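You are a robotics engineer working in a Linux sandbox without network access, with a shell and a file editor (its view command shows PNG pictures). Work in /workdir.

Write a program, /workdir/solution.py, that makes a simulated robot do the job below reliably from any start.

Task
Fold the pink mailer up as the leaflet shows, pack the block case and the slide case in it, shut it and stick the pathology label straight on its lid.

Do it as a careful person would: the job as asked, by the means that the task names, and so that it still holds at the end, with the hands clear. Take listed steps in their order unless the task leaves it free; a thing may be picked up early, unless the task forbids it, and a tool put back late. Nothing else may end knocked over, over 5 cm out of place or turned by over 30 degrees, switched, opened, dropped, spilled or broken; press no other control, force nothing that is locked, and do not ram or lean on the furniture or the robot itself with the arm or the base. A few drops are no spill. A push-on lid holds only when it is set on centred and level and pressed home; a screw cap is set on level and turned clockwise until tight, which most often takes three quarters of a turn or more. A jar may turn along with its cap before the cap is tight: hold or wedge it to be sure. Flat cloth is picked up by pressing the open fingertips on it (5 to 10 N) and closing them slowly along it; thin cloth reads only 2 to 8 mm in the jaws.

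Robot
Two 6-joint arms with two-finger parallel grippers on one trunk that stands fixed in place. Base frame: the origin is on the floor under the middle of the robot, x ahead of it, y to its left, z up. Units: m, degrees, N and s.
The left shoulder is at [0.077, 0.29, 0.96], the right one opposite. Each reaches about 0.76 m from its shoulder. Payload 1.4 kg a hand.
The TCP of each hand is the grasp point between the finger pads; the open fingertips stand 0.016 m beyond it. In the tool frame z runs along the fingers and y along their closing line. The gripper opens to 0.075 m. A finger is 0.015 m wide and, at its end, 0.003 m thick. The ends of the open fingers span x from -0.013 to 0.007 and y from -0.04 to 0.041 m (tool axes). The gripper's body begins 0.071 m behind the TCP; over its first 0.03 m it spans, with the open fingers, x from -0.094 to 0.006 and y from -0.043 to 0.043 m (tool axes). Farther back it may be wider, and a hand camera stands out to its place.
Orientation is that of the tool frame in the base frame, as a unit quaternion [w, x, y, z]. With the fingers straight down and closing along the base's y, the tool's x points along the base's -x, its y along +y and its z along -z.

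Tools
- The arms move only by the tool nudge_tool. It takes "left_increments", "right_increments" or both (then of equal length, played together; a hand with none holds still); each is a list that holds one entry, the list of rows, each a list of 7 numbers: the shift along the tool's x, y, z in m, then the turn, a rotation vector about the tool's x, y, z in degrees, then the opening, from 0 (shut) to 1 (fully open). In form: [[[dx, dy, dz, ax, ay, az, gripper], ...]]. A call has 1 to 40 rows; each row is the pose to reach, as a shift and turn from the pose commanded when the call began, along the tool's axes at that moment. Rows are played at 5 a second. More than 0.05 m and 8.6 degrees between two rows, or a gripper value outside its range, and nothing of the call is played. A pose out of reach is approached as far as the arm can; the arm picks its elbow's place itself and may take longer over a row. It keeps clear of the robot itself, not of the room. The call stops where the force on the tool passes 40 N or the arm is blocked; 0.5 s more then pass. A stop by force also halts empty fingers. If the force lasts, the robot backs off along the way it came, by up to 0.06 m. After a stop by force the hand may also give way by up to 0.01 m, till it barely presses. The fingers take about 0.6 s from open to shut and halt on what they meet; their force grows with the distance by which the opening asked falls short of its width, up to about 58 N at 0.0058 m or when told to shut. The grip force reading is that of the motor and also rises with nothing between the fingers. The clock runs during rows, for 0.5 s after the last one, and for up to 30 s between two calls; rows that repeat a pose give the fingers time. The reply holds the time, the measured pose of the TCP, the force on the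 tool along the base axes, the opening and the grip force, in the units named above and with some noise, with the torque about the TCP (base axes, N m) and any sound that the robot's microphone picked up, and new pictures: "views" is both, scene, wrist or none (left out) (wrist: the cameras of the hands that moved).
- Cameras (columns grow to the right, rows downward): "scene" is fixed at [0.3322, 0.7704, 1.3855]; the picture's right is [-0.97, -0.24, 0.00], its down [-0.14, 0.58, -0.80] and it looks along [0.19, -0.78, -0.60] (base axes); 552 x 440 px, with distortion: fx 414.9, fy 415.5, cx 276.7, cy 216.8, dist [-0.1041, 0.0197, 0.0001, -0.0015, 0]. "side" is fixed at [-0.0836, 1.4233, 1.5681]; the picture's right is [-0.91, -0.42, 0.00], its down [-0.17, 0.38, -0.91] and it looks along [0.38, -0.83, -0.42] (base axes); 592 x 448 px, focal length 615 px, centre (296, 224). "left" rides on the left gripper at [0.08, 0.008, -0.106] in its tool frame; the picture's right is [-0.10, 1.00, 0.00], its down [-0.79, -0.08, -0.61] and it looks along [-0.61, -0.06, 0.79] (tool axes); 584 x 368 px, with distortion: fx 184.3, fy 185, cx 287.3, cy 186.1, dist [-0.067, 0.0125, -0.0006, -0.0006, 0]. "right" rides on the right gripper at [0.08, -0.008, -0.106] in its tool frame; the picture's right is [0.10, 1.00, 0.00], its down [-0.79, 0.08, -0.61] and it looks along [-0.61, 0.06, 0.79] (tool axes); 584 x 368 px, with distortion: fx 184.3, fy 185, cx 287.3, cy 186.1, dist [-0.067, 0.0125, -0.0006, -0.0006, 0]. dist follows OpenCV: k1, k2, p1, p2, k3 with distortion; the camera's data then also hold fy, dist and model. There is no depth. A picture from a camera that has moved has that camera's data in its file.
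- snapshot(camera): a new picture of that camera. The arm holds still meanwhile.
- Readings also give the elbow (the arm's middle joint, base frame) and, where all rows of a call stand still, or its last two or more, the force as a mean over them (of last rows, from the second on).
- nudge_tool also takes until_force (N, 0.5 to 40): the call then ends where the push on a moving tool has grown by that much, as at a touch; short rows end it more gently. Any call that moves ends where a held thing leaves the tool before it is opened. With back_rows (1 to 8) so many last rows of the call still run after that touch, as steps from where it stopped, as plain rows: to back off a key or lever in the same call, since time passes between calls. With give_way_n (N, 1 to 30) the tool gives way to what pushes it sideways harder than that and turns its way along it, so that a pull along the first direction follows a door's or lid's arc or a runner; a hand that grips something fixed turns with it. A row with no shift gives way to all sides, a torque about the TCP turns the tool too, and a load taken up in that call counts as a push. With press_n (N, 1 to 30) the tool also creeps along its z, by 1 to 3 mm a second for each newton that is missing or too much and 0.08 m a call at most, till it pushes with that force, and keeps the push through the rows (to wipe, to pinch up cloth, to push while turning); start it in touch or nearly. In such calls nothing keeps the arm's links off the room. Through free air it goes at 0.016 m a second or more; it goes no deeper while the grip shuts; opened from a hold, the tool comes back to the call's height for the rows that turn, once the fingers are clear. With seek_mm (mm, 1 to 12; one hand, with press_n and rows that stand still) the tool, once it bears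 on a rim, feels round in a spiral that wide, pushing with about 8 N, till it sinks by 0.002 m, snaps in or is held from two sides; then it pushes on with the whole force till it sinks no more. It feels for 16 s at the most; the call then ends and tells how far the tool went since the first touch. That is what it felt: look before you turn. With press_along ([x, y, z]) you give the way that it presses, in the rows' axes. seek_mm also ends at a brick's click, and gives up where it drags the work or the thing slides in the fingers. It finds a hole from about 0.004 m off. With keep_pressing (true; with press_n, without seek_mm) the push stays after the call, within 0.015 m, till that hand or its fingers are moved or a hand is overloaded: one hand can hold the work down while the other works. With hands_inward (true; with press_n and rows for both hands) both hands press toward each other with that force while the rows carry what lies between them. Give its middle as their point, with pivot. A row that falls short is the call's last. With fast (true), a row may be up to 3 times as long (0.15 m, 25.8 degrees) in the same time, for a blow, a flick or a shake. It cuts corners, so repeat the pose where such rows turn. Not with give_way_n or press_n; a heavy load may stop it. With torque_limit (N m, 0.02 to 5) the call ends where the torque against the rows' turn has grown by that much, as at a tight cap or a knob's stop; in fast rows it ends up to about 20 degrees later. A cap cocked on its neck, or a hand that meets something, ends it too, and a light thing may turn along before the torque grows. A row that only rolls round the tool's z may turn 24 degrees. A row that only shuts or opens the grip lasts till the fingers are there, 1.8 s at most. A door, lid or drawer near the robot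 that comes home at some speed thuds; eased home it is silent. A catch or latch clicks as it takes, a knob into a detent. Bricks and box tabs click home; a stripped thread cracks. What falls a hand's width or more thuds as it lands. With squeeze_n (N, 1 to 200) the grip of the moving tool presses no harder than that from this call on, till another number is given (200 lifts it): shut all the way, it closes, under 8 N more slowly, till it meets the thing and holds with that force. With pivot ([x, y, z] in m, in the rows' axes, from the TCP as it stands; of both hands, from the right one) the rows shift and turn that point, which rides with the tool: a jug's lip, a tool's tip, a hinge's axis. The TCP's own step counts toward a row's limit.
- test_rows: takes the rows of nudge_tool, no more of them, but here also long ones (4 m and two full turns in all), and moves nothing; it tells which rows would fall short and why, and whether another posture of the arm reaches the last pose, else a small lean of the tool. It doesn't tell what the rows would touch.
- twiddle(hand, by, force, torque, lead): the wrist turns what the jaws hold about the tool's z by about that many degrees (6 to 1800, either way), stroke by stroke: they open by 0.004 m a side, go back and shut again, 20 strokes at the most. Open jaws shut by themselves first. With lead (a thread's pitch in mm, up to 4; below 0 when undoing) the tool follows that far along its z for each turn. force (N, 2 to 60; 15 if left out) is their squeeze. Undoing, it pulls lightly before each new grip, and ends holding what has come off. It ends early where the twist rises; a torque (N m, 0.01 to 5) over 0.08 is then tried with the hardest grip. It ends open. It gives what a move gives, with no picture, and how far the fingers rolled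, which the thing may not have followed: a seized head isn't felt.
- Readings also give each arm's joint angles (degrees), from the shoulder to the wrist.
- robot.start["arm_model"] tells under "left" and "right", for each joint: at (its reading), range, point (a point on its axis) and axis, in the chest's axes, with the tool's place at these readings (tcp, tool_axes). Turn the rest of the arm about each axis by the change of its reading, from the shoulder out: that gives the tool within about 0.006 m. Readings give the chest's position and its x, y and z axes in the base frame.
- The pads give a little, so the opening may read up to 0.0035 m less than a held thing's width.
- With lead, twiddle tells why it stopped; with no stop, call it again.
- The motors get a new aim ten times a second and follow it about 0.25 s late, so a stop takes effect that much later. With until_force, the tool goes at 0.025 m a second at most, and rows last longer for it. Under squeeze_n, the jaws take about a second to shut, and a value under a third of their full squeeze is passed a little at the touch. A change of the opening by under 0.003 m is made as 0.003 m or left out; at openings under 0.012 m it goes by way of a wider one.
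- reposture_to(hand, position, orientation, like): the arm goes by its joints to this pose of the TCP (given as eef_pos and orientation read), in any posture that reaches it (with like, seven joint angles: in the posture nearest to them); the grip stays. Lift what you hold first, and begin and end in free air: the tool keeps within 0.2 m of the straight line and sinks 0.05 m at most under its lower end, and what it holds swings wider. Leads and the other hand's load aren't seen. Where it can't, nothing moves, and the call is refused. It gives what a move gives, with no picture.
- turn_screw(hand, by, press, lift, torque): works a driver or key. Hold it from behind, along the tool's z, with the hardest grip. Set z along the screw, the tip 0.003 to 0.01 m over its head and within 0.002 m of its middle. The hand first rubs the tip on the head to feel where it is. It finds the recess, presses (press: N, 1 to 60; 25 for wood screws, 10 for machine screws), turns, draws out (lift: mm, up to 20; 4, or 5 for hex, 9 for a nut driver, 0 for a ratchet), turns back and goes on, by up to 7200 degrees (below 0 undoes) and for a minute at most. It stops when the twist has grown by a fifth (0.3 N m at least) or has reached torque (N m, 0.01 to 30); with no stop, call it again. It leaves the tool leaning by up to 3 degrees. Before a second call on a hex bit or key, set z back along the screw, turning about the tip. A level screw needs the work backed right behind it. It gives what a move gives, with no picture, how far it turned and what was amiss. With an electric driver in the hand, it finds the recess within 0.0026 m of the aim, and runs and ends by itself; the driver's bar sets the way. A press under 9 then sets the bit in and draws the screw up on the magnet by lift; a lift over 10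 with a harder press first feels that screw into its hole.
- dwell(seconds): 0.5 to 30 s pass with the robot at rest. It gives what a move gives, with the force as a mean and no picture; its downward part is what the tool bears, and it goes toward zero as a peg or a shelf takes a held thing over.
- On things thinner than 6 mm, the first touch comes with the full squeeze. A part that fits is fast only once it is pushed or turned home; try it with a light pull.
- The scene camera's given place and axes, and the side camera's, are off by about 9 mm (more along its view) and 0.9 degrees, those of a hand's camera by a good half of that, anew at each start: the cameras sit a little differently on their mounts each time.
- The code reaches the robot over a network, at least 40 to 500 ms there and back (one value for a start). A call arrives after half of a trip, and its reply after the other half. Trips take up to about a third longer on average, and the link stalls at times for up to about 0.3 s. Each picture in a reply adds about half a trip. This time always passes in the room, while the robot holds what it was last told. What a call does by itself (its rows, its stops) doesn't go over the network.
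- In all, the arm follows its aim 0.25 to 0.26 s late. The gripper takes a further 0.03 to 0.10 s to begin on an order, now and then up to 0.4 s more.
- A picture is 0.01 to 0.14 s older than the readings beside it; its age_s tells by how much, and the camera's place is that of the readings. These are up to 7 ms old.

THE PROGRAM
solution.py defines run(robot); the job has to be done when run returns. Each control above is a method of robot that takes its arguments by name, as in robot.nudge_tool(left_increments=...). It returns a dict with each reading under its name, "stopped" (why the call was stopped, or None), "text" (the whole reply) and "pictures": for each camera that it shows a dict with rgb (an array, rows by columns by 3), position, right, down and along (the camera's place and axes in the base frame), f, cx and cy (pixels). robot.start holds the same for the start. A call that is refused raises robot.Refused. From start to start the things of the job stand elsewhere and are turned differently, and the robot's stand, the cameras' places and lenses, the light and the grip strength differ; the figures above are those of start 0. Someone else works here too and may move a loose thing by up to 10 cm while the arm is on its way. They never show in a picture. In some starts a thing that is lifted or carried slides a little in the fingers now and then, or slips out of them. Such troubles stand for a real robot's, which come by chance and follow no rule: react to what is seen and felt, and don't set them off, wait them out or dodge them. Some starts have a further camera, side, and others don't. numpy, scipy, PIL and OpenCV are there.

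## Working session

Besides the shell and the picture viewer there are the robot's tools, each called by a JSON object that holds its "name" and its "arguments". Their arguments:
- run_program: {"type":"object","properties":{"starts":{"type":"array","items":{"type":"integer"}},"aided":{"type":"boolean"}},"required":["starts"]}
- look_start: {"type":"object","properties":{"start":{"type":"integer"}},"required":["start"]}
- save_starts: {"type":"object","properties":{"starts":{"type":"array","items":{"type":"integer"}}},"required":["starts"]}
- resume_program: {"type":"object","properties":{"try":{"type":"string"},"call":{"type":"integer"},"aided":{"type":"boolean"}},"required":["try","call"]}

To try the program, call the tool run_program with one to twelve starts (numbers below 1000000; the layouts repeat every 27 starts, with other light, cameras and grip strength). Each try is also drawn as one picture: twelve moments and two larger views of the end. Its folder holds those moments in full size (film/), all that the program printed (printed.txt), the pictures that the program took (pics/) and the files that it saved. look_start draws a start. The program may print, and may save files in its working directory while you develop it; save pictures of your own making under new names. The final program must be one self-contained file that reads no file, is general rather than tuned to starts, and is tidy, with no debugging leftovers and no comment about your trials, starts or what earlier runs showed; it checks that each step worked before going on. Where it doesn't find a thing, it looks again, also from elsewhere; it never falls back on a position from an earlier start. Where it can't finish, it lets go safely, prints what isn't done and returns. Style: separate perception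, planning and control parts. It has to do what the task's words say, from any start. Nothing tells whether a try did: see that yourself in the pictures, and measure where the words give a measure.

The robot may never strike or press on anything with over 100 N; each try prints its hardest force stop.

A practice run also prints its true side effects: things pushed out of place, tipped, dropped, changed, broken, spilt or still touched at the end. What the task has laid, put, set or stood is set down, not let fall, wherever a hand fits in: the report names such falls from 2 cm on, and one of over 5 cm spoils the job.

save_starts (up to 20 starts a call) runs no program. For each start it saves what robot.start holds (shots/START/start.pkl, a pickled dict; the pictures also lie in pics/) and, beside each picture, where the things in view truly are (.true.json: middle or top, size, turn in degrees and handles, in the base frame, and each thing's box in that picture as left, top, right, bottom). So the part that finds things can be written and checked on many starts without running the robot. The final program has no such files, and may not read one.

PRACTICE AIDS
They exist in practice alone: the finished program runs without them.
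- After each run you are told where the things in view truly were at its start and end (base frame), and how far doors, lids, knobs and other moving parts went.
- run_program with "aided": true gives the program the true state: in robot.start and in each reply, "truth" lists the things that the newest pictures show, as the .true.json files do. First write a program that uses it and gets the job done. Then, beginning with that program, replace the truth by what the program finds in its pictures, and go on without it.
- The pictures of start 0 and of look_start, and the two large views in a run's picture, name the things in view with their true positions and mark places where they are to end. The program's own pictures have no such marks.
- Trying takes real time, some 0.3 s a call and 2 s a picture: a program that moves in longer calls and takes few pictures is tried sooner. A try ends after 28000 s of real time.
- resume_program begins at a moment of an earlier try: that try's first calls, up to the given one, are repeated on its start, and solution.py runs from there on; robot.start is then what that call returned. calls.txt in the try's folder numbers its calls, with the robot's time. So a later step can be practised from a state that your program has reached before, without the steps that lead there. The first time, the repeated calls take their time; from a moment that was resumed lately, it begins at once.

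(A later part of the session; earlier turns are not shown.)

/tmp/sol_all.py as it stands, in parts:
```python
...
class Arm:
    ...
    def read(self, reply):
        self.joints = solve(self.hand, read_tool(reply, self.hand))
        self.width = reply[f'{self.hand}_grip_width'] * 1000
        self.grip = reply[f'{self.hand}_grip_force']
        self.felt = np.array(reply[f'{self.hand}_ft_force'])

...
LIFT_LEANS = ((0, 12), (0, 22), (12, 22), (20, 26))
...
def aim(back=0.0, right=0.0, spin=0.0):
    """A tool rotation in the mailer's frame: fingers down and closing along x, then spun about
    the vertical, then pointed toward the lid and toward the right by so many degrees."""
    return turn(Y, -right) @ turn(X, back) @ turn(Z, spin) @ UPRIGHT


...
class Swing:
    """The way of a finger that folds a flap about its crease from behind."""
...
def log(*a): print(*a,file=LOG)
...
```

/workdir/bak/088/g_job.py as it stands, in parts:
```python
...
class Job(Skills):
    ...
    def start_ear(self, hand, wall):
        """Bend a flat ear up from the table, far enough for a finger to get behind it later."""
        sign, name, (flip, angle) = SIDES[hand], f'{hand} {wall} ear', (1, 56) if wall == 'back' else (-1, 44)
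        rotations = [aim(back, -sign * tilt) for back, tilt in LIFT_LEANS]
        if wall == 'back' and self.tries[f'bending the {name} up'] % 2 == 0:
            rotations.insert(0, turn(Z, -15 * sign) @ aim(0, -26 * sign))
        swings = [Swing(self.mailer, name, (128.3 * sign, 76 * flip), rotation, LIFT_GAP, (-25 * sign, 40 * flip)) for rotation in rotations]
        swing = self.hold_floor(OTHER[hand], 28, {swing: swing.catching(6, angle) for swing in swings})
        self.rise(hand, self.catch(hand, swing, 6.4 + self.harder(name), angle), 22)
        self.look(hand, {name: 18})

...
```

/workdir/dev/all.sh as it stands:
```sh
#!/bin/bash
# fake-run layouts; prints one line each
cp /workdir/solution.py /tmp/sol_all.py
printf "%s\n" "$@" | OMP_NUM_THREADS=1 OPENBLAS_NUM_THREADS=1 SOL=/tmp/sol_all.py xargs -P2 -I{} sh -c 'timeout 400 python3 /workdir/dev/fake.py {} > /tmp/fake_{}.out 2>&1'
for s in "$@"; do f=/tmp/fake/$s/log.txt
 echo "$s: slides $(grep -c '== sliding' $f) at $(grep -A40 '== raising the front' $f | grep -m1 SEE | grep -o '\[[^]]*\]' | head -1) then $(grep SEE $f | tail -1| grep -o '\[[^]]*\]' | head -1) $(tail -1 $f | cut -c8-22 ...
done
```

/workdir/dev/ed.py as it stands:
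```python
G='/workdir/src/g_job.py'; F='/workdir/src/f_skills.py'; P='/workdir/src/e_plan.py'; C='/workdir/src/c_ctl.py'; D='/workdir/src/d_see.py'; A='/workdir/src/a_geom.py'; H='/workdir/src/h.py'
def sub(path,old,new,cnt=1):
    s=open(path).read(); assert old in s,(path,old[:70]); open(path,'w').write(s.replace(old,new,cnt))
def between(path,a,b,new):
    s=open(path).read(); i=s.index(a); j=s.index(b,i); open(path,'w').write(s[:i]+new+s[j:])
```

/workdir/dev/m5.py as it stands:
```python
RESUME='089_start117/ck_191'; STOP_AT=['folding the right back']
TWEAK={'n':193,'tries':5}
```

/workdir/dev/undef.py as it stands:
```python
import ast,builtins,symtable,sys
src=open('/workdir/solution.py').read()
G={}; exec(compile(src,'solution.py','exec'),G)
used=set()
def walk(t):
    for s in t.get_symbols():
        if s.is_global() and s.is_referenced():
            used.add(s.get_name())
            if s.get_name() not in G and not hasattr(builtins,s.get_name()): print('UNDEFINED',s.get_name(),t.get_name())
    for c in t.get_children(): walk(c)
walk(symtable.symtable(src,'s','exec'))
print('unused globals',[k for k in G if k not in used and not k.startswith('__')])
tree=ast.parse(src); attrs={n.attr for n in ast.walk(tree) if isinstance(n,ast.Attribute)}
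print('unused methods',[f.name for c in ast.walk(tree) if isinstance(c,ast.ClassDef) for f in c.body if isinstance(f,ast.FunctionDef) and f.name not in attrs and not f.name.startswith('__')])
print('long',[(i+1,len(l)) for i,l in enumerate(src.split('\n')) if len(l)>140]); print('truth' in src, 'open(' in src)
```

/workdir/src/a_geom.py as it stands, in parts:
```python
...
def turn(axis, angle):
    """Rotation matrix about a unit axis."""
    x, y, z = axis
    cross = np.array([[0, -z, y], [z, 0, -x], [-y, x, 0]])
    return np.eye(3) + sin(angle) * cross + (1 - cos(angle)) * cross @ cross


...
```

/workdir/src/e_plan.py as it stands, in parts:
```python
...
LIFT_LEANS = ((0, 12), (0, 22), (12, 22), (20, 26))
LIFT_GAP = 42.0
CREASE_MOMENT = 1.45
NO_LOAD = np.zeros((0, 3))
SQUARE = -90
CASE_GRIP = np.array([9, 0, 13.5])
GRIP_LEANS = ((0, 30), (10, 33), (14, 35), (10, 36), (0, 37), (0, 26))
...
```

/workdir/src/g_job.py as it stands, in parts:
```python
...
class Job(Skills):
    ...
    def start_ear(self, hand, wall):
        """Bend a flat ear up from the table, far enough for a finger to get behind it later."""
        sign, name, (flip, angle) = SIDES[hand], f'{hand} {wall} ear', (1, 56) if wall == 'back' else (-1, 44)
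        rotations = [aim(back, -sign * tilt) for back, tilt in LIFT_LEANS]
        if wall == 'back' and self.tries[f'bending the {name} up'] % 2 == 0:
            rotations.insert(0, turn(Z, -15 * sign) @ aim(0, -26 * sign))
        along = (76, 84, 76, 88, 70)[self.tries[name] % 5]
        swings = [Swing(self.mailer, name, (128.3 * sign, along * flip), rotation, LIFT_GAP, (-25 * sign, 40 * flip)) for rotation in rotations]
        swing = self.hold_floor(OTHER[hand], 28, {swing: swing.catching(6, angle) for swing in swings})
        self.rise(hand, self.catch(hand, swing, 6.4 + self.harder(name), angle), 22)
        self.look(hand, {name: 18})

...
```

```bash
cd /workdir && cut -c1-200 runs/091_start117/log.txt | grep -v "SEE\|choose" | head -70
```

```text
== bending the right back ear up | call 193 404s
   194 let_up<hold_down L[-46 26 30] e[0.6 -1.1 2.1] F[0 1 -1] w0.0 g39
   195 travel<approach L[-25 21 21] e[0.4 -3.3 0.0] F[0 0 1] w0.0 g39
   true M(449 112 1|-93 t0) F=82 RFE=90 LFE=93 LBE=98 | err [-9.2 -8.6 -3.6]1.8  
   198 hold_down<hold_floor L[-28 21 -3] e[-3.5 -3.2 -6.5] F[0 1 30] w0.0 g39
   199 travel<catch R[121 72 7] e[6.3 -6.6 -1.9] F[3 -3 5] w42.2
   200 catch<start_ear R[100 66 8] e[-9.0 -13.4 0.8] F[8 -1 6] w42.9
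   201 catch<start_ear R[100 67 12] e[-9.3 -11.9 -0.4] F[6 -0 -1] w42.9
   202 follow<catch R[100 67 12] e[-8.5 -11.9 -6.9] F[5 -1 -1] w42.9
   203 follow<catch R[99 67 16] e[-6.7 -11.6 -9.1] F[4 0 -2] w42.9
   204 follow<catch R[67 56 38] e[-32.3 -22.9 0.5] F[-0 0 -1] w42.6
   205 follow<catch R[64 59 46] e[-25.5 -19.8 -1.8] F[2 -3 1] w42.6
   206 rise<start_ear R[113 75 46] e[-2.1 -3.5 -5.1] F[-0 0 -1] w42.6
   207 travel<visit R[92 27 108] e[-1.9 -3.8 -2.6] F[-1 3 -0] w42.6
   true M(449 112 1|-93 t0) F=82 RFE=90 LFE=93 LBE=97 | err [-12.0 -8.7 -3.6]2.2  
== bending the right back ear up | call 208 427s
   209 hold_down<hold_floor L[-27 22 -3] e[-3.1 -2.7 -6.1] F[-1 -1 29] w0.0 g39
   210 travel<catch R[119 83 7] e[3.5 -4.1 -1.7] F[1 1 7] w42.2
   211 catch<start_ear R[101 77 8] e[-8.4 -10.4 1.1] F[8 -1 6] w42.9
   212 catch<start_ear R[100 78 13] e[-8.8 -9.5 0.6] F[7 -0 -1] w42.9
   213 follow<catch R[100 77 13] e[-7.9 -9.6 -6.0] F[6 2 -1] w42.9 g3
   214 follow<catch R[100 77 15] e[-6.2 -9.5 -10.2] F[7 1 -1] w42.9
   215 follow<catch R[58 58 39] e[-41.0 -28.9 0.7] F[-0 -0 -1] w42.6
   216 follow<catch R[60 55 39] e[-29.3 -31.6 -8.6] F[2 -4 -0] w42.6
   217 rise<start_ear R[113 83 46] e[-1.8 -4.2 -5.3] F[0 -0 -1] w42.6
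   218 travel<visit R[94 29 109] e[-0.1 -1.7 -1.3] F[-1 2 1] w42.6
   true M(449 112 1|-93 t0) F=82 RFE=90 LFE=93 LBE=97 | err [-12.2 -8.8 -3.6]2.2  
== bending the right back ear up | call 219 446s
   220 hold_down<hold_floor L[-27 21 -4] e[-3.1 -3.4 -6.7] F[-1 -1 29] w0.0 g39
   221 travel<catch R[119 75 7] e[4.1 -4.4 -1.5] F[1 -0 6] w42.2
   222 catch<start_ear R[100 68 8] e[-9.1 -11.1 1.0] F[10 -3 4] w42.9
   223 catch<start_ear R[100 69 13] e[-9.4 -10.3 0.5] F[8 -0 -2] w43.2 g3
   224 follow<catch R[100 69 13] e[-8.4 -10.4 -5.9] F[6 3 -0] w43.2 g4
   225 follow<catch R[99 69 14] e[-6.6 -10.0 -11.2] F[7 2 -1] w42.9 g3
   226 follow<catch R[56 49 36] e[-43.6 -30.1 -1.4] F[0 0 -1] w42.6
   227 follow<catch R[57 48 40] e[-32.1 -31.0 -8.0] F[1 -3 0] w42.6
   228 rise<start_ear R[112 76 46] e[-2.7 -3.2 -5.1] F[0 -0 0] w42.6
   229 travel<visit R[92 28 110] e[-2.7 -2.4 0.0] F[-1 3 -1] w42.6
   true M(449 112 1|-93 t0) F=82 RFE=90 LFE=93 LBE=97 | err [-12.1 -8.4 -3.6]2.1  RBE=-3
== bending the right back ear up | call 230 465s
   231 hold_down<hold_floor L[-27 21 -4] e[-3.0 -3.7 -6.8] F[-0 -1 29] w0.0 g39
   232 travel<catch R[118 86 7] e[2.7 -5.3 -1.7] F[1 -0 6] w42.2
   233 catch<start_ear R[100 80 9] e[-8.8 -11.5 1.7] F[9 1 5] w42.9
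   234 catch<start_ear R[101 79 8] e[-8.5 -11.8 1.2] F[10 1 8] w42.9
   235 catch<start_ear R[100 81 11] e[-8.9 -10.1 -1.7] F[8 1 -1] w43.2 g3
   236 follow<catch R[100 81 11] e[-7.9 -10.3 -8.2] F[7 3 -2] w43.2 g4
   237 follow<catch R[100 79 14] e[-6.4 -12.3 -11.2] F[8 2 -1] w42.9 g3
   238 follow<catch R[52 56 38] e[-46.9 -34.8 0.5] F[1 -1 0] w42.6
   239 follow<catch R[57 52 36] e[-32.1 -38.4 -12.3] F[2 -4 -0] w42.6
   240 rise<start_ear R[112 90 46] e[-3.2 -1.4 -5.5] F[1 -1 -0] w42.6
   241 travel<visit R[92 30 110] e[-2.4 -0.9 -0.8] F[-1 2 -1] w42.6
   true M(449 112 1|-93 t0) F=82 RFE=90 LFE=93 LBE=97 | err [-13.0 -8.4 -3.6]2.1  RBE=-3
== bending the right back ear up | call 242 485s
   243 hold_down<hold_floor L[-26 21 -4] e[-2.7 -3.8 -6.8] F[-0 -1 30] w0.0 g39
   244 travel<catch R[120 70 7] e[4.5 -3.3 -1.8] F[1 -0 7] w42.2
   245 catch<start_ear R[101 61 8] e[-8.5 -11.8 1.1] F[9 -2 4] w42.9 g3
   246 catch<start_ear R[100 62 10] e[-9.1 -10.7 -2.5] F[8 -0 -1] w43.2 g4
   247 follow<catch R[100 62 10] e[-7.9 -10.9 -8.8] F[7 1 -1] w43.2 g4
   248 follow<catch R[61 47 31] e[-45.5 -25.4 5.6] F[0 -1 -2] w42.6
   249 follow<catch R[56 44 38] e[-42.9 -28.6 0.1] F[0 -1 -1] w42.6
   250 follow<catch R[66 41 30] e[-23.5 -31.6 -18.0] F[1 -4 0] w42.6
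   251 rise<start_ear R[113 68 45] e[-2.0 -4.4 -6.0] F[0 0 -0] w42.6
   252 travel<visit R[91 28 111] e[-3.0 -3.0 0.9] F[-2 4 0] w42.6
   true M(449 112 1|-93 t0) F=82 RFE=90 LFE=93 LBE=97 | err [-12.5 -8.3 -3.6]2.1  RBE=-3
== stop at call 253
EXIT 
== end call 253 503s M(449 112 1|-93 t0) F=82 RFE=90 LFE=93 LBE=97
```

```bash
cd /workdir && ls runs/090_start117/pics | grep png | tr '\n' ' '; python3 - <<'EOF'
import cv2,glob,numpy as np
fs=sorted(glob.glob('runs/090_start117/pics/*_right.png'))[-8:-1]
ss=sorted(glob.glob('runs/090_start117/pics/*_scene.png'))[-6:]
print(fs,ss)
a=[cv2.resize(cv2.imread(f)[::-1,::-1][90:230,190:400],None,fx=2.2,fy=2.2,interpolation=cv2.INTER_CUBIC) for f in fs[-6:]]
cv2.imwrite('v/a.png',np.vstack([np.hstack(a[:3]),np.hstack(a[3:6])]))
EOF
grep -n "CREASE_MOMENT =" src/*.py; grep -n "FINGER_" src/b_kin.py | head -5
```

```text
228_right.png 229_left.png 230_right.png 233_left.png 234_right.png 237_scene.png 238_right.png 240_scene.png 241_right.png 243_scene.png 244_right.png 246_scene.png 247_right.png 249_scene.png 250_right.png 252_scene.png 253_right.png 255_scene.png 256_right.png 259_right.png ['runs/090_start117/pics/238_right.png', 'runs/090_start117/pics/241_right.png', 'runs/090_start117/pics/244_right.png', 'runs/090_start117/pics/247_right.png', 'runs/090_start117/pics/250_right.png', 'runs/090_start117/pics/253_right.png', 'runs/090_start117/pics/256_right.png'] ['runs/090_start117/pics/240_scene.png', 'runs/090_start117/pics/243_scene.png', 'runs/090_start117/pics/246_scene.png', 'runs/090_start117/pics/249_scene.png', 'runs/090_start117/pics/252_scene.png', 'runs/090_start117/pics/255_scene.png']
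src/e_plan.py:11:CREASE_MOMENT = 1.45
17:FINGER_Z = np.array([-60, -54, -48, -36, -24, -12, 0, 16])
18:FINGER_BACK = np.array([-94, -90, -74, -52, -40, -28, -16, -4])
19:FINGER_THICKNESS = np.array([25, 23, 21, 15, 11, 7, 4, 2.5])
87:        back, thickness = np.interp(z, FINGER_Z, FINGER_BACK), np.interp(z, FINGER_Z, FINGER_THICKNESS)
102:FINGER_CLOUD, BODY_CLOUD = finger_cloud(), body_cloud()
```

View /workdir/v/a.png

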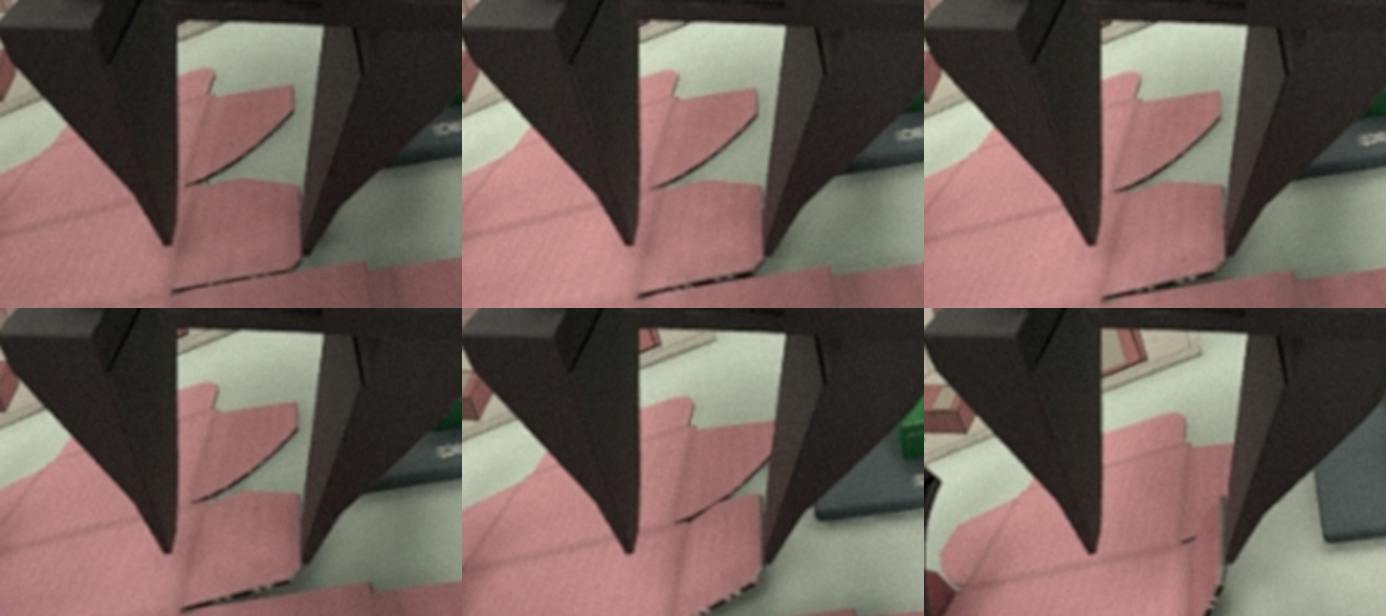

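```bash
cd /workdir && python3 - <<'EOF'
import glob,re,collections
rows=[]
for f in sorted(glob.glob('runs/0[78][0-9]_start*/log.txt')):
    if int(f[5:8])<79: continue
    t=open(f).read()
    secs=re.split(r'\n== ',t)
    o=collections.defaultdict(list)
    for s in secs:
        m=re.match(r'bending (the (\w+) back ear up|a front ear up)',s)
        if m and 'catch<start_ear' in s:
            ch=re.search(r'choose \S+ \S+ (\d+)',s); z=re.search(r'travel<catch \w\[(\S+) (\S+) (\S+)\]',s)
            key={'left':'LBE','right':'RBE',None:'LFE'}[m.group(2)]
            tr=[l for l in s.split('\n') if 'true M' in l]
            a=re.search(key+r'=(-?\d+)',tr[-1].split('|')[1]) if tr else None
            o[key].append('%s:%s'%(ch and ch.group(1),a and a.group(1)))
    print(f[5:-8],dict(o))
EOF
```

```text
079_start3 {}
080_start0 {'LFE': ['1:18'], 'LBE': ['1:8', '1:31'], 'RBE': ['152:None', '145:24']}
080_start1 {'LFE': ['3:4', '1:28'], 'LBE': ['1:7', '1:35'], 'RBE': ['288:5', '73:34']}
080_start10 {'LFE': ['1:8', '1:29'], 'LBE': ['2:18'], 'RBE': ['8:None', '145:None', '145:25']}
080_start16 {'LFE': ['6:7', '1:29'], 'LBE': ['1:22'], 'RBE': ['80:None', '80:4', '73:36']}
080_start19 {'LFE': ['1:17'], 'LBE': ['1:22'], 'RBE': ['152:22']}
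080_start2 {'LFE': ['4:20'], 'LBE': ['1:23'], 'RBE': ['223:18']}
080_start26 {'LFE': ['15:19'], 'LBE': ['1:21'], 'RBE': ['152:19']}
080_start3 {'LFE': ['4:19'], 'LBE': ['1:23'], 'RBE': ['288:21']}
080_start4 {'LFE': ['1:20'], 'LBE': ['1:22'], 'RBE': ['288:24']}
080_start5 {'LFE': ['1:21'], 'LBE': ['2:23'], 'RBE': ['8:21']}
080_start6 {'LFE': ['1:16'], 'LBE': ['1:20'], 'RBE': ['8:24']}
080_start7 {'LFE': ['4:17'], 'LBE': ['1:22'], 'RBE': ['223:22']}
081_start17 {'LFE': ['1:7', '1:33'], 'LBE': ['2:18'], 'RBE': ['80:21']}
081_start23 {'LFE': ['1:18'], 'LBE': ['2:23'], 'RBE': ['7:None', '1:25']}
081_start25 {'LFE': ['3:20'], 'LBE': ['1:23'], 'RBE': ['223:21']}
081_start28 {'LFE': ['4:18'], 'LBE': ['1:20'], 'RBE': ['80:17']}
081_start29 {'LFE': ['4:20'], 'LBE': ['6:24'], 'RBE': ['223:26']}
081_start30 {'LFE': ['3:19'], 'LBE': ['1:20'], 'RBE': ['224:None', '289:None', '217:None', '289:None', '217:22']}
081_start34 {'LFE': ['3:18'], 'LBE': ['1:21'], 'RBE': ['220:21']}
081_start37 {'LFE': ['1:7', '1:28'], 'LBE': ['2:19'], 'RBE': ['7:None', '1:20']}
081_start46 {'LFE': ['1:8', '1:23'], 'LBE': ['1:21'], 'RBE': ['153:26']}
081_start47 {'LFE': ['1:18'], 'LBE': ['2:23'], 'RBE': ['8:24']}
081_start53 {'LFE': ['15:16'], 'LBE': ['1:18'], 'RBE': ['223:None', '145:4', '1:4', '145:34']}
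081_start8 {'LFE': ['1:18'], 'LBE': ['1:24'], 'RBE': ['152:22']}
082_start19 {}
082_start26 {}
083_start55 {'LFE': ['288:17'], 'LBE': ['1:24'], 'RBE': ['80:18']}
083_start56 {'LFE': ['4:20'], 'LBE': ['1:22'], 'RBE': ['223:28']}
083_start57 {'LFE': ['4:8', '1:26'], 'LBE': ['1:24'], 'RBE': ['224:20']}
083_start58 {'LFE': ['1:7', '1:27'], 'LBE': ['1:10'], 'RBE': ['360:None', '73:None', '1:None', '73:3', '1:31']}
083_start59 {'LFE': ['1:19'], 'LBE': ['2:20'], 'RBE': ['7:None', '1:24']}
083_start60 {'LFE': ['1:16'], 'LBE': ['1:23'], 'RBE': ['360:4', '8:36']}
083_start61 {'LFE': ['1:13'], 'LBE': ['1:8', '1:30']}
083_start62 {'LFE': ['1:19'], 'LBE': ['1:23'], 'RBE': ['152:24']}
083_start64 {'LFE': ['1:18'], 'LBE': ['2:25'], 'RBE': ['7:25']}
083_start73 {'LFE': ['1:18'], 'LBE': ['1:21'], 'RBE': ['152:22']}
083_start79 {'LFE': ['1:8', '3:27'], 'LBE': ['1:23'], 'RBE': ['151:20']}
083_start80 {'LFE': ['13:18'], 'LBE': ['1:20'], 'RBE': ['151:None', '145:21']}
084_start107 {'LFE': ['13:17'], 'LBE': ['73:3', '1:30'], 'RBE': ['152:None', '223:None', '145:None', '1:None', '145:None', '1:None', '145:18']}
084_start81 {'LFE': ['1:18'], 'LBE': ['1:24'], 'RBE': ['152:21']}
084_start84 {'LFE': ['3:6', '1:24'], 'LBE': ['1:22'], 'RBE': ['7:None', '145:21']}
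084_start88 {'LFE': ['4:17'], 'LBE': ['1:23'], 'RBE': ['223:23']}
084_start90 {'LFE': ['288:16']}
084_start92 {'LFE': ['1:6', '1:27'], 'LBE': ['1:25'], 'RBE': ['151:3', '1:34']}
084_start93 {'LFE': ['1:8', '1:26'], 'LBE': ['1:24'], 'RBE': ['8:20']}
084_start94 {'LFE': ['1:18'], 'LBE': ['2:21'], 'RBE': ['8:19']}
084_start95 {'LFE': ['1:18'], 'LBE': ['1:23'], 'RBE': ['80:4', '1:32']}
084_start96 {'LFE': ['1:15'], 'LBE': ['2:24'], 'RBE': ['7:25']}
084_start97 {'LFE': ['288:17'], 'LBE': ['1:19'], 'RBE': ['151:23']}
084_start99 {'LFE': ['4:17'], 'LBE': ['1:10'], 'RBE': ['152:None', '1:None', '145:22']}
085_start101 {'LFE': ['1:17'], 'LBE': ['2:23'], 'RBE': ['7:24']}
085_start102 {'LFE': ['1:8', '1:33'], 'LBE': ['2:22'], 'RBE': ['80:23']}
085_start103 {'LFE': ['1:7', '1:30'], 'LBE': ['1:23'], 'RBE': ['80:26']}
085_start104 {'LFE': ['1:3', '1:31'], 'LBE': ['2:8', '1:30'], 'RBE': ['360:None', '8:24']}
085_start105 {'LFE': ['15:20'], 'LBE': ['1:22'], 'RBE': ['152:21']}
085_start106 {'LFE': ['1:16'], 'LBE': ['1:24'], 'RBE': ['7:28']}
085_start63 {'LFE': ['288:17'], 'LBE': ['1:22'], 'RBE': ['152:25']}
085_start86 {'LFE': ['1:19'], 'LBE': ['2:21'], 'RBE': ['8:21']}
085_start89 {'LFE': ['1:20'], 'LBE': ['1:22'], 'RBE': ['80:14']}
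085_start90 {'LFE': ['288:19'], 'LBE': ['1:20'], 'RBE': ['152:23']}
085_start94 {'LFE': ['1:18'], 'LBE': ['2:21'], 'RBE': ['8:20']}
085_start98 {'LFE': ['1:6', '1:35'], 'LBE': ['2:7', '1:29'], 'RBE': ['8:15']}
089_start117 {'LFE': ['52:18'], 'LBE': ['1:17'], 'RBE': ['152:None', '217:None', '145:None', '217:None', '145:None', '217:None', '145:None', '217:None', '145:None', '217:3']}
089_start130 {'LFE': ['1:18'], 'LBE': ['1:24'], 'RBE': ['360:None', '73:40']}
089_start131 {'LFE': ['1:7', '1:33'], 'LBE': ['2:6', '1:31'], 'RBE': ['7:None', '7:24']}
089_start132 {'LFE': ['16:19'], 'LBE': ['1:23'], 'RBE': ['80:18']}
089_start133 {'LFE': ['4:18'], 'LBE': ['1:23'], 'RBE': ['223:28']}
089_start136 {'LFE': ['4:18'], 'LBE': ['1:19'], 'RBE': ['152:20']}
089_start137 {'LFE': ['4:7', '4:34'], 'LBE': ['6:24'], 'RBE': ['223:4', '289:32']}
089_start142 {'LFE': ['4:18'], 'LBE': ['1:22'], 'RBE': ['223:21']}
089_start144 {'LFE': ['288:19'], 'LBE': ['1:20'], 'RBE': ['152:24']}
089_start151 {'LFE': ['288:14'], 'LBE': ['1:23'], 'RBE': ['80:None', '1:None', '73:50']}
089_start161 {'LFE': ['13:17'], 'LBE': ['1:22'], 'RBE': ['360:20']}
089_start171 {'LFE': ['288:17'], 'LBE': ['1:20'], 'RBE': ['152:26']}
```

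```bash
cd /workdir && python3 - <<'EOF'
exec(open('/workdir/dev/ed.py').read())
sub(G,"""        along = (76, 84, 76, 88, 70)[self.tries[name] % 5]
        swings = [Swing(self.mailer, name, (128.3 * sign, along * flip), rotation,""","""        swings = [Swing(self.mailer, name, (128.3 * sign, 76 * flip), rotation,""")
sub(G,"""        rotations = [aim(back, -sign * tilt) for back, tilt in LIFT_LEANS]
""","""        rotations = [turn(Z, -0.7 * back * sign) @ aim(back, -sign * tilt) for back, tilt in LIFT_LEANS]
""")
EOF
./mk dev/m5.py
```

```text
(no output)
```

{"name": "resume_program", "arguments": {"try": "089_start117", "call": 191, "aided": true}}

```text
start 117: the program ran to its end; ended at 428 s after 17 calls; force stops 0; side effects: post box is still touched; picture: runs/092_start117/film.png
truly, at the start (base frame, m): pink mailer middle [0.484, 0.245, 0.741], turned -58.0 degrees; block case middle [0.637, -0.127, 0.758], turned -98.0 degrees; pink mailer inside top [0.488, 0.247, 0.743], turned -58.0 degrees; slide case middle [0.565, -0.117, 0.757], turned -98.0 degrees; pathology label middle [0.736, -0.141, 0.823], turned -98.0 degrees; pink mailer left front ear middle [0.361, 0.289, 0.741], turned to -0.0 degrees (shut 90.0, open 0.0); pink mailer front wall middle [0.414, 0.201, 0.741], turned to 0.0 degrees (shut 90.0, open 0.0); pink mailer left outer wall middle [0.424, 0.343, 0.741], turned to -0.0 degrees (shut 90.0, open 0.0); pink mailer left wall top middle [0.405, 0.372, 0.741], turned to -0.0 degrees (shut 90.0, open 0.0); pink mailer right front ear middle [0.469, 0.115, 0.741], turned to -0.0 degrees (shut 90.0, open 0.0); pink mailer left inner wall middle [0.387, 0.401, 0.741], turned to -0.0 degrees (shut 90.0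, open 0.0); pink mailer left back ear middle [0.499, 0.375, 0.741], turned to 0.0 degrees (shut 90.0, open 0.0); pink mailer right outer wall middle [0.545, 0.147, 0.741], turned to -0.0 degrees (shut 90.0, open 0.0); pink mailer back wall middle [0.555, 0.289, 0.741], turned to -0.0 degrees (shut 90.0, open 0.0); pink mailer right wall top middle [0.563, 0.118, 0.741], turned to -0.0 degrees (shut 90.0, open 0.0); pink mailer right back ear middle [0.607, 0.201, 0.741], turned to 0.0 degrees (shut 90.0, open 0.0)
truly, at the end (base frame, m): pink mailer middle [0.449, 0.112, 0.741], turned -93.0 degrees; block case middle [0.637, -0.127, 0.758], turned -98.0 degrees; pink mailer inside top [0.453, 0.112, 0.743], turned -93.0 degrees; slide case middle [0.565, -0.117, 0.757], turned -98.0 degrees; pathology label middle [0.736, -0.141, 0.823], turned -98.0 degrees; pink mailer back wall middle [0.532, 0.108, 0.742], turned to 0.0 degrees (shut 90.0, open 0.0); pink mailer left back ear middle [0.534, 0.185, 0.764], turned to 97.5 degrees (shut 90.0, open 0.0); pink mailer left front ear middle [0.419, 0.192, 0.774], turned to 93.0 degrees (shut 90.0, open 0.0); pink mailer front wall middle [0.393, 0.115, 0.772], turned to 82.2 degrees (shut 90.0, open 0.0); pink mailer left outer wall middle [0.454, 0.227, 0.742], turned to 0.2 degrees (shut 90.0, open 0.0); pink mailer right front ear middle [0.412, 0.034, 0.774], turned to 89.9 degrees (shut 90.0, open 0.0); pink mailer left wall top middle [0.456, 0.262, 0.742], turned to -0.0 degrees (shut 90.0, open 0.0); pink mailer right outer wall middle [0.443, -0.003, 0.742], turned to 0.5 degrees (shut 90.0, open 0.0); pink mailer right back ear middle [0.525, 0.007, 0.749], turned to 18.8 degrees (shut 90.0, open 0.0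); pink mailer right wall top middle [0.441, -0.038, 0.742], turned to -0.0 degrees (shut 90.0, open 0.0); pink mailer lid middle [0.613, 0.104, 0.742], turned to -0.0 degrees (shut 90.0, open 0.0)
truly, parts that move: pink mailer left front ear turns from 90 (shut) to 0 (open) degrees: -0 at the start, -0 to 93 on the way, 93 at the end; pink mailer front wall turns from 90 (shut) to 0 (open) degrees: 0 at the start, 0 to 82.2 on the way, 82.2 at the end; pink mailer left outer wall turns from 90 (shut) to 0 (open) degrees: -0 at the start, -0 to 0.3 on the way, 0.2 at the end; pink mailer left wall top turns from 90 (shut) to 0 (open) degrees: -0 at the start, -0 to -0 on the way, -0 at the end; pink mailer right front ear turns from 90 (shut) to 0 (open) degrees: -0 at the start, -0 to 90 on the way, 89.9 at the end; pink mailer left inner wall turns from 90 (shut) to 0 (open) degrees: -0 at the start, -0 to -0 on the way, 0 at the end; pink mailer left back ear turns from 90 (shut) to 0 (open) degrees: 0 at the start, 0 to 97.5 on the way, 97.5 at the end; pink mailer right outer wall turns from 90 (shut) to 0 (open) degrees: -0 at the start, -0 to 0.5 on the way, 0.5 at the end
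```

```bash
cd /workdir && cut -c1-200 runs/092_start117/log.txt | grep -v "SEE" | head -70
```

```text
== bending the right back ear up | call 193 404s
   choose 15 fit_beside<hold_down<hold_floor 152 [] [142. 178.  20. 440.  62.  15.  24. 183. 177. 197. 186.]
   194 let_up<hold_down L[-46 26 30] e[0.7 -0.9 2.1] F[0 1 -1] w0.0 g39
   195 travel<approach L[-24 20 21] e[0.9 -3.7 -0.3] F[0 0 1] w0.0 g39
   true M(449 112 1|-93 t0) F=82 RFE=90 LFE=93 LBE=98 | err [-9.4 -8.6 -3.6]1.8  
   198 hold_down<hold_floor L[-29 21 -4] e[-3.6 -3.4 -6.6] F[0 0 29] w0.0 g39
   199 travel<catch R[121 81 7] e[4.9 -3.6 -2.2] F[2 -0 6] w42.2
   200 catch<start_ear R[101 73 8] e[-9.1 -11.4 0.4] F[7 -2 4] w42.9
   201 catch<start_ear R[101 74 11] e[-9.5 -10.0 -1.6] F[6 -0 -1] w42.9
   202 follow<catch R[101 74 12] e[-8.6 -9.9 -7.4] F[5 -1 -1] w42.9
   203 follow<catch R[100 74 17] e[-7.1 -9.9 -8.9] F[4 1 -0] w42.9
   204 follow<catch R[97 74 27] e[-3.2 -9.9 -10.7] F[5 1 -1] w42.9
   205 follow<catch R[88 74 42] e[-2.6 -9.7 -6.4] F[5 -1 3] w42.9
   206 rise<start_ear R[117 83 47] e[0.4 -0.9 -4.4] F[-0 -0 -0] w42.6
   207 travel<visit R[92 30 108] e[-2.0 -1.5 -2.1] F[-1 3 -0] w42.6
   true M(449 112 1|-93 t0) F=82 RFE=90 RBE=19 LFE=93 LBE=98 | err [-12.5 -9.3 -3.6]2.3  
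== stop at call 208
EXIT 
== end call 208 427s M(449 112 1|-93 t0) F=82 RFE=90 RBE=19 LFE=93 LBE=98
```

```bash
cd /workdir && sed -n 1,22p src/e_plan.py && python3 - <<'EOF'
exec(open('/workdir/dev/ed.py').read())
between(G,"        rotations = [turn(Z, -0.7 * back * sign)","        swings = [Swing(self.mailer, name, (128.3","""        leans = [(*lean, 0) for lean in LIFT_LEANS] if wall == 'front' else OTHER_BITES[self.tries[name] % 3] + CORNER_BITES
        rotations = [turn(Z, -sign * swivel) @ aim(back, -sign * tilt) for back, tilt, swivel in leans]
""")
sub(P,"LIFT_GAP = 42.0\n","""LIFT_GAP = 42.0
# The same with a swivel, so that the fingertip's lowest corner meets the edge first, and others to be tried in turn.
CORNER_BITES = ((0, 12, 0), (0, 22, 0), (12, 22, 8.4), (20, 26, 12))
OTHER_BITES = ((), ((0, 26, 15),), ((6, 16, 10), (10, 26, 15)))
""")
EOF
sed -n 50,64p src/g_job.py; cat dev/ed.py; ./mk dev/m0.py; dev/all.sh 3 2 7 1 26 9
```

```text
# ----------------------------------------------------------------------------------------------
# Planning
# ----------------------------------------------------------------------------------------------

UPRIGHT = np.array([[0, -1, 0], [-1, 0, 0], [0, 0, -1.0]])
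PARK = {hand: pose(DOWN, (310, -340 * SIDES[hand], 930)) for hand in HANDS}
FLAT_HELD = ('floor', 'left outer', 'right outer')
SHANK = np.tile(FINGER_CLOUD[:, 2] < 2, 2)
LIFT_LEANS = ((0, 12), (0, 22), (12, 22), (20, 26))
LIFT_GAP = 42.0
CREASE_MOMENT = 1.45
NO_LOAD = np.zeros((0, 3))
SQUARE = -90
CASE_GRIP = np.array([9, 0, 13.5])
GRIP_LEANS = ((0, 30), (10, 33), (14, 35), (10, 36), (0, 37), (0, 26))
BLANK_PLACE, BOX_PLACE = (413, 45), (410, 20)
PRESS_SPOTS = [('lid', 0, 165), ('tuck', 0, 242), ('back', 0, 83), ('front', 0, -80), ('floor', 0, 0)] + [
    (f'{side} {name}', sign * x, y) for side, sign in SIDES.items()
    for name, x, y in (('inner', 184, 0), ('outer', 115, 0), ('front ear', 102, -80), ('back ear', 102, 80), ('wing', 95, 170))]

# A moment of some work: the hand's place, the mailer's shape and the panels that are touched.
Scene = namedtuple('Scene', 'way mailer touched')
        return apply(inverse(self.mailer.place) @ self.arms[hand].goal, TIP)[:2]

    def start_ear(self, hand, wall):
        """Bend a flat ear up from the table, far enough for a finger to get behind it later."""
        sign, name, (flip, angle) = SIDES[hand], f'{hand} {wall} ear', (1, 56) if wall == 'back' else (-1, 44)
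        leans = [(*lean, 0) for lean in LIFT_LEANS] if wall == 'front' else OTHER_BITES[self.tries[name] % 3] + CORNER_BITES
        rotations = [turn(Z, -sign * swivel) @ aim(back, -sign * tilt) for back, tilt, swivel in leans]
        swings = [Swing(self.mailer, name, (128.3 * sign, 76 * flip), rotation, LIFT_GAP, (-25 * sign, 40 * flip)) for rotation in rotations]
        swing = self.hold_floor(OTHER[hand], 28, {swing: swing.catching(6, angle) for swing in swings})
        self.rise(hand, self.catch(hand, swing, 6.4 + self.harder(name), angle), 22)
        self.look(hand, {name: 18})

    def start_front(self, hand='left'):
        """Get a finger under the front wall where its bent ear leaves a gap, and bend the wall up."""
        sign, ear = SIDES[hand], f'{hand} front ear'
G='/workdir/src/g_job.py'; F='/workdir/src/f_skills.py'; P='/workdir/src/e_plan.py'; C='/workdir/src/c_ctl.py'; D='/workdir/src/d_see.py'; A='/workdir/src/a_geom.py'; H='/workdir/src/h.py'
def sub(path,old,new,cnt=1):
    s=open(path).read(); assert old in s,(path,old[:70]); open(path,'w').write(s.replace(old,new,cnt))
def between(path,a,b,new):
    s=open(path).read(); i=s.index(a); j=s.index(b,i); open(path,'w').write(s[:i]+new+s[j:])
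3: slides 2 at [413.0 185.0 -90.0] then [410.0 55.0 -90.0] call 317 850s N   0!
2: slides 2 at [413.0 200.0 -90.0] then [410.0 70.0 -90.0] call 314 836s N   0!
7: slides 2 at [413.0 165.0 -90.0] then [410.0 50.0 -90.0] call 317 836s N   0!
1: slides 2 at [433.0 45.0 -90.0] then [433.0 45.0 -90.0] call 319 842s N   0!
26: slides 4 at [443.0 60.0 -90.0] then [445.0 20.0 -90.0] call 329 864s N   0!
9: slides 4 at [443.0 110.0 -90.0] then [440.0 20.0 -90.0] call 329 870s N   0!
```

```bash
cd /workdir && mkdir -p bak/093 && cp src/*.py bak/093/ && cat src/[a-g]_*.py > solution.py && cp solution.py bak/093/solution_final.py && python3 -m py_compile solution.py && python3 dev/undef.py | tail -5; wc solution.py
```

```text
UNDEFINED y top
unused globals ['block_faces', 'run']
unused methods []
long [(1838, 141), (2043, 141), (2053, 141), (2202, 150)]
False False
  2490  15280 131005 solution.py
```

{"name": "run_program", "arguments": {"starts": [172,173,174,175,176,177,178,179,180,181,182,183], "aided": false}}

```text
start 172: the program ran to its end; ended at 995 s after 442 calls; force stops 0; side effects: none; picture: runs/093_start172/film.png
truly, at the start (base frame, m): pink mailer middle [0.475, -0.003, 0.741], turned -89.0 degrees; block case middle [0.593, -0.292, 0.758], turned -86.0 degrees; pink mailer inside top [0.479, -0.003, 0.743], turned -89.0 degrees; slide case middle [0.522, -0.298, 0.757], turned -86.0 degrees; pathology label middle [0.694, -0.285, 0.823], turned -86.0 degrees; pink mailer left front ear middle [0.392, 0.099, 0.741], turned to -0.0 degrees (shut 90.0, open 0.0); pink mailer front wall middle [0.392, -0.004, 0.741], turned to 0.0 degrees (shut 90.0, open 0.0); pink mailer right front ear middle [0.395, -0.107, 0.741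], turned to -0.0 degrees (shut 90.0, open 0.0); pink mailer left outer wall middle [0.474, 0.112, 0.741], turned to -0.0 degrees (shut 90.0, open 0.0); pink mailer left wall top middle [0.474, 0.147, 0.741], turned to -0.0 degrees (shut 90.0, open 0.0); pink mailer left inner wall middle [0.473, 0.181, 0.741], turned to -0.0 degrees (shut 90.0, open 0.0); pink mailer right inner wall middle [0.477, -0.187, 0.741], turned to -0.0 degrees (shut 90.0, open 0.0); pink mailer right wall top middle [0.477, -0.153, 0.741], turned to -0.0 degrees (shut 90.0, open 0.0); pink mailer right outer wall middle [0.476, -0.118, 0.741], turned to -0.0 degrees (shut 90.0, open 0.0); pink mailer left back ear middle [0.556, 0.1, 0.741], turned to 0.0 degrees (shut 90.0, open 0.0); pink mailer back wall middle [0.558, -0.002, 0.741], turned to -0.0 degrees (shut 90.0, open 0.0)
truly, at the end (base frame, m): pink mailer middle [0.429, 0.06, 0.741], turned -91.0 degrees; block case middle [0.434, 0.03, 0.753], turned -179.0 degrees; pink mailer inside top [0.433, 0.06, 0.743], turned -91.0 degrees; slide case middle [0.434, 0.087, 0.752], turned -179.0 degrees; pathology label middle [0.429, 0.04, 0.804], turned -90.0 degrees; pink mailer left wall top middle [0.429, 0.141, 0.805], turned to 81.5 degrees (shut 90.0, open 0.0); pink mailer left front ear middle [0.4, 0.141, 0.772], turned to 89.5 degrees (shut 90.0, open 0.0); pink mailer left outer wall middle [0.429, 0.144, 0.773], turned to 89.6 degrees (shut 90.0, open 0.0); pink mailer left inner wall middle [0.429, 0.137, 0.775], turned to 97.7 degrees (shut 90.0, open 0.0); pink mailer left lid wing middle [0.431, 0.128, 0.78], turned to 100.6 degrees (shut 90.0, open 0.0); pink mailer left back ear middle [0.458, 0.14, 0.771], turned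 to 89.5 degrees (shut 90.0, open 0.0); pink mailer front wall middle [0.377, 0.061, 0.773], turned to 89.2 degrees (shut 90.0, open 0.0); pink mailer tuck flap middle [0.38, 0.061, 0.772], turned to 88.1 degrees (shut 90.0, open 0.0); pink mailer lid middle [0.429, 0.06, 0.802], turned to 91.5 degrees (shut 90.0, open 0.0); pink mailer right wall top middle [0.428, -0.02, 0.805], turned to 82.3 degrees (shut 90.0, open 0.0); pink mailer back wall middle [0.479, 0.06, 0.773], turned to 91.2 degrees (shut 90.0, open 0.0)
truly, parts that move: pink mailer left front ear turns from 90 (shut) to 0 (open) degrees: -0 at the start, -25 to 159.5 on the way, 89.5 at the end; pink mailer front wall turns from 90 (shut) to 0 (open) degrees: 0 at the start, 0 to 145.2 on the way, 89.2 at the end; pink mailer right front ear turns from 90 (shut) to 0 (open) degrees: -0 at the start, -24.3 to 158 on the way, 89.5 at the end; pink mailer left outer wall turns from 90 (shut) to 0 (open) degrees: -0 at the start, -0 to 90.4 on the way, 89.6 at the end; pink mailer left wall top turns from 90 (shut) to 0 (open) degrees: -0 at the start, -0.1 to 98.3 on the way, 81.5 at the end; pink mailer left inner wall turns from 90 (shut) to 0 (open) degrees: -0 at the start, -1.4 to 98.9 on the way, 97.7 at the end; pink mailer right inner wall turns from 90 (shut) to 0 (open) degrees: -0 at the start, -0 to 110.2 on the way, 97 at the end; pink mailer right wall top turns from 90 (shut) to 0 (open) degrees: -0 at the start, -0 to 98.5 on the way, 82.3 at the end

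start 173: the program ran to its end; ended at 403 s after 209 calls; force stops 0; side effects: none; picture: runs/093_start173/film.png
truly, at the start (base frame, m): pink mailer middle [0.439, 0.167, 0.741], turned -85.0 degrees; block case middle [0.511, -0.188, 0.758], turned -97.0 degrees; pink mailer inside top [0.443, 0.167, 0.743], turned -85.0 degrees; slide case middle [0.44, -0.18, 0.757], turned -97.0 degrees; pathology label middle [0.611, -0.2, 0.823], turned -97.0 degrees; pink mailer right front ear middle [0.367, 0.058, 0.741], turned to -0.0 degrees (shut 90.0, open 0.0); pink mailer front wall middle [0.357, 0.16, 0.741], turned to 0.0 degrees (shut 90.0, open 0.0); pink mailer right outer wall middle [0.449, 0.052, 0.741], turned to -0.0 degrees (shut 90.0, open 0.0); pink mailer right wall top middle [0.452, 0.018, 0.741], turned to -0.0 degrees (shut 90.0, open 0.0); pink mailer left front ear middle [0.35, 0.262, 0.741], turned to -0.0 degrees (shut 90.0, open 0.0); pink mailer right inner wall middle [0.455, -0.016, 0.741], turned to -0.0 degrees (shut 90.0, open 0.0); pink mailer right back ear middle [0.529, 0.071, 0.741], turned to 0.0 degrees (shut 90.0, open 0.0); dispatch board middle [0.561, -0.194, 0.744], turned -97.0 degrees; pink mailer left outer wall middle [0.43, 0.281, 0.741], turned to -0.0 degrees (shut 90.0, open 0.0); pink mailer back wall middle [0.522, 0.174, 0.741], turned to -0.0 degrees (shut 90.0, open 0.0); pink mailer left wall top middle [0.427, 0.316, 0.741], turned to -0.0 degrees (shut 90.0, open 0.0)
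truly, at the end (base frame, m): pink mailer middle [0.452, 0.133, 0.741], turned -99.0 degrees; block case middle [0.511, -0.188, 0.758], turned -97.0 degrees; pink mailer inside top [0.456, 0.132, 0.743], turned -99.0 degrees; slide case middle [0.44, -0.18, 0.757], turned -97.0 degrees; pathology label middle [0.611, -0.2, 0.823], turned -97.0 degrees; pink mailer left front ear middle [0.389, 0.246, 0.749], turned to 19.9 degrees (shut 90.0, open 0.0); pink mailer left inner wall middle [0.483, 0.314, 0.742], turned to 0.0 degrees (shut 90.0, open 0.0); pink mailer left wall top middle [0.477, 0.281, 0.742], turned to -0.0 degrees (shut 90.0, open 0.0); dispatch board middle [0.561, -0.194, 0.744], turned -97.0 degrees; pink mailer left outer wall middle [0.471, 0.246, 0.742], turned to 0.0 degrees (shut 90.0, open 0.0); pink mailer front wall middle [0.371, 0.147, 0.742], turned to 0.5 degrees (shut 90.0, open 0.0); pink mailer right inner wall middle [0.422, -0.048, 0.742], turned to 0.0 degrees (shut 90.0, open 0.0); label feeder middle [0.652, -0.205, 0.785], turned -97.0 degrees; pink mailer right wall top middle [0.428, -0.015, 0.742], turned to -0.0 degrees (shut 90.0, open 0.0); pink mailer left back ear middle [0.55, 0.221, 0.742], turned to 0.1 degrees (shut 90.0, open 0.0); pink mailer right front ear middle [0.355, 0.045, 0.742], turned to 0.0 degrees (shut 90.0, open 0.0)
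truly, parts that move: pink mailer right front ear turns from 90 (shut) to 0 (open) degrees: -0 at the start, -0 to -0 on the way, 0 at the end; pink mailer front wall turns from 90 (shut) to 0 (open) degrees: 0 at the start, 0 to 4.1 on the way, 0.5 at the end; pink mailer right outer wall turns from 90 (shut) to 0 (open) degrees: -0 at the start, -0 to -0 on the way, 0 at the end; pink mailer right wall top turns from 90 (shut) to 0 (open) degrees: -0 at the start, -0 to -0 on the way, -0 at the end; pink mailer left front ear turns from 90 (shut) to 0 (open) degrees: -0 at the start, -0 to 41.5 on the way, 19.9 at the end; pink mailer right inner wall turns from 90 (shut) to 0 (open) degrees: -0 at the start, -0 to -0 on the way, 0 at the end; pink mailer right back ear turns from 90 (shut) to 0 (open) degrees: 0 at the start, 0 to 0 on the way, 0 at the end; pink mailer left outer wall turns from 90 (shut) to 0 (open) degrees: -0 at the start, -0 to -0 on the way, 0 at the end
Stopped: sliding the blank into place did not work. Not done: sliding the blank into place, bending the front wall up, raising the front wall, straightening the left front ear, folding the front wall, folding the left front ear, bending the left back ear up, folding the left back ear, folding the right front ear, bending the right back ear up, folding the right back ear, making the back and right walls, making the left wall, sliding the box into place, packing the block case, packing the slide case, folding the tuck flap, folding the right wing, folding the left wing, shutting the lid, peeling the label off, laying the label on the lid, pressing the label down.

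start 174: the program ran to its end; ended at 1164 s after 456 calls; force stops 0; side effects: none; picture: runs/093_start174/film.png
truly, at the start (base frame, m): pink mailer middle [0.377, 0.054, 0.741], turned -109.0 degrees; block case middle [0.556, -0.238, 0.758], turned -97.0 degrees; pink mailer inside top [0.381, 0.052, 0.743], turned -109.0 degrees; slide case middle [0.485, -0.23, 0.757], turned -97.0 degrees; pathology label middle [0.656, -0.25, 0.823], turned -97.0 degrees; pink mailer front wall middle [0.299, 0.08, 0.741], turned to 0.0 degrees (shut 90.0, open 0.0); pink mailer left front ear middle [0.333, 0.177, 0.741], turned to -0.0 degrees (shut 90.0, open 0.0); pink mailer left outer wall middle [0.414, 0.162, 0.741], turned to -0.0 degrees (shut 90.0, open 0.0); pink mailer right front ear middle [0.267, -0.017, 0.741], turned to -0.0 degrees (shut 90.0, open 0.0); pink mailer left wall top middle [0.425, 0.195, 0.741], turned to -0.0 degrees (shut 90.0, open 0.0); pink mailer back wall middle [0.456, 0.027, 0.741], turned to -0.0 degrees (shut 90.0, open 0.0); pink mailer right outer wall middle [0.34, -0.055, 0.741], turned to -0.0 degrees (shut 90.0, open 0.0); pink mailer left inner wall middle [0.436, 0.228, 0.741], turned to -0.0 degrees (shut 90.0, open 0.0); pink mailer left back ear middle [0.487, 0.124, 0.741], turned to 0.0 degrees (shut 90.0, open 0.0); pink mailer right wall top middle [0.329, -0.088, 0.741], turned to -0.0 degrees (shut 90.0, open 0.0); pink mailer right back ear middle [0.421, -0.07, 0.741], turned to 0.0 degrees (shut 90.0, open 0.0)
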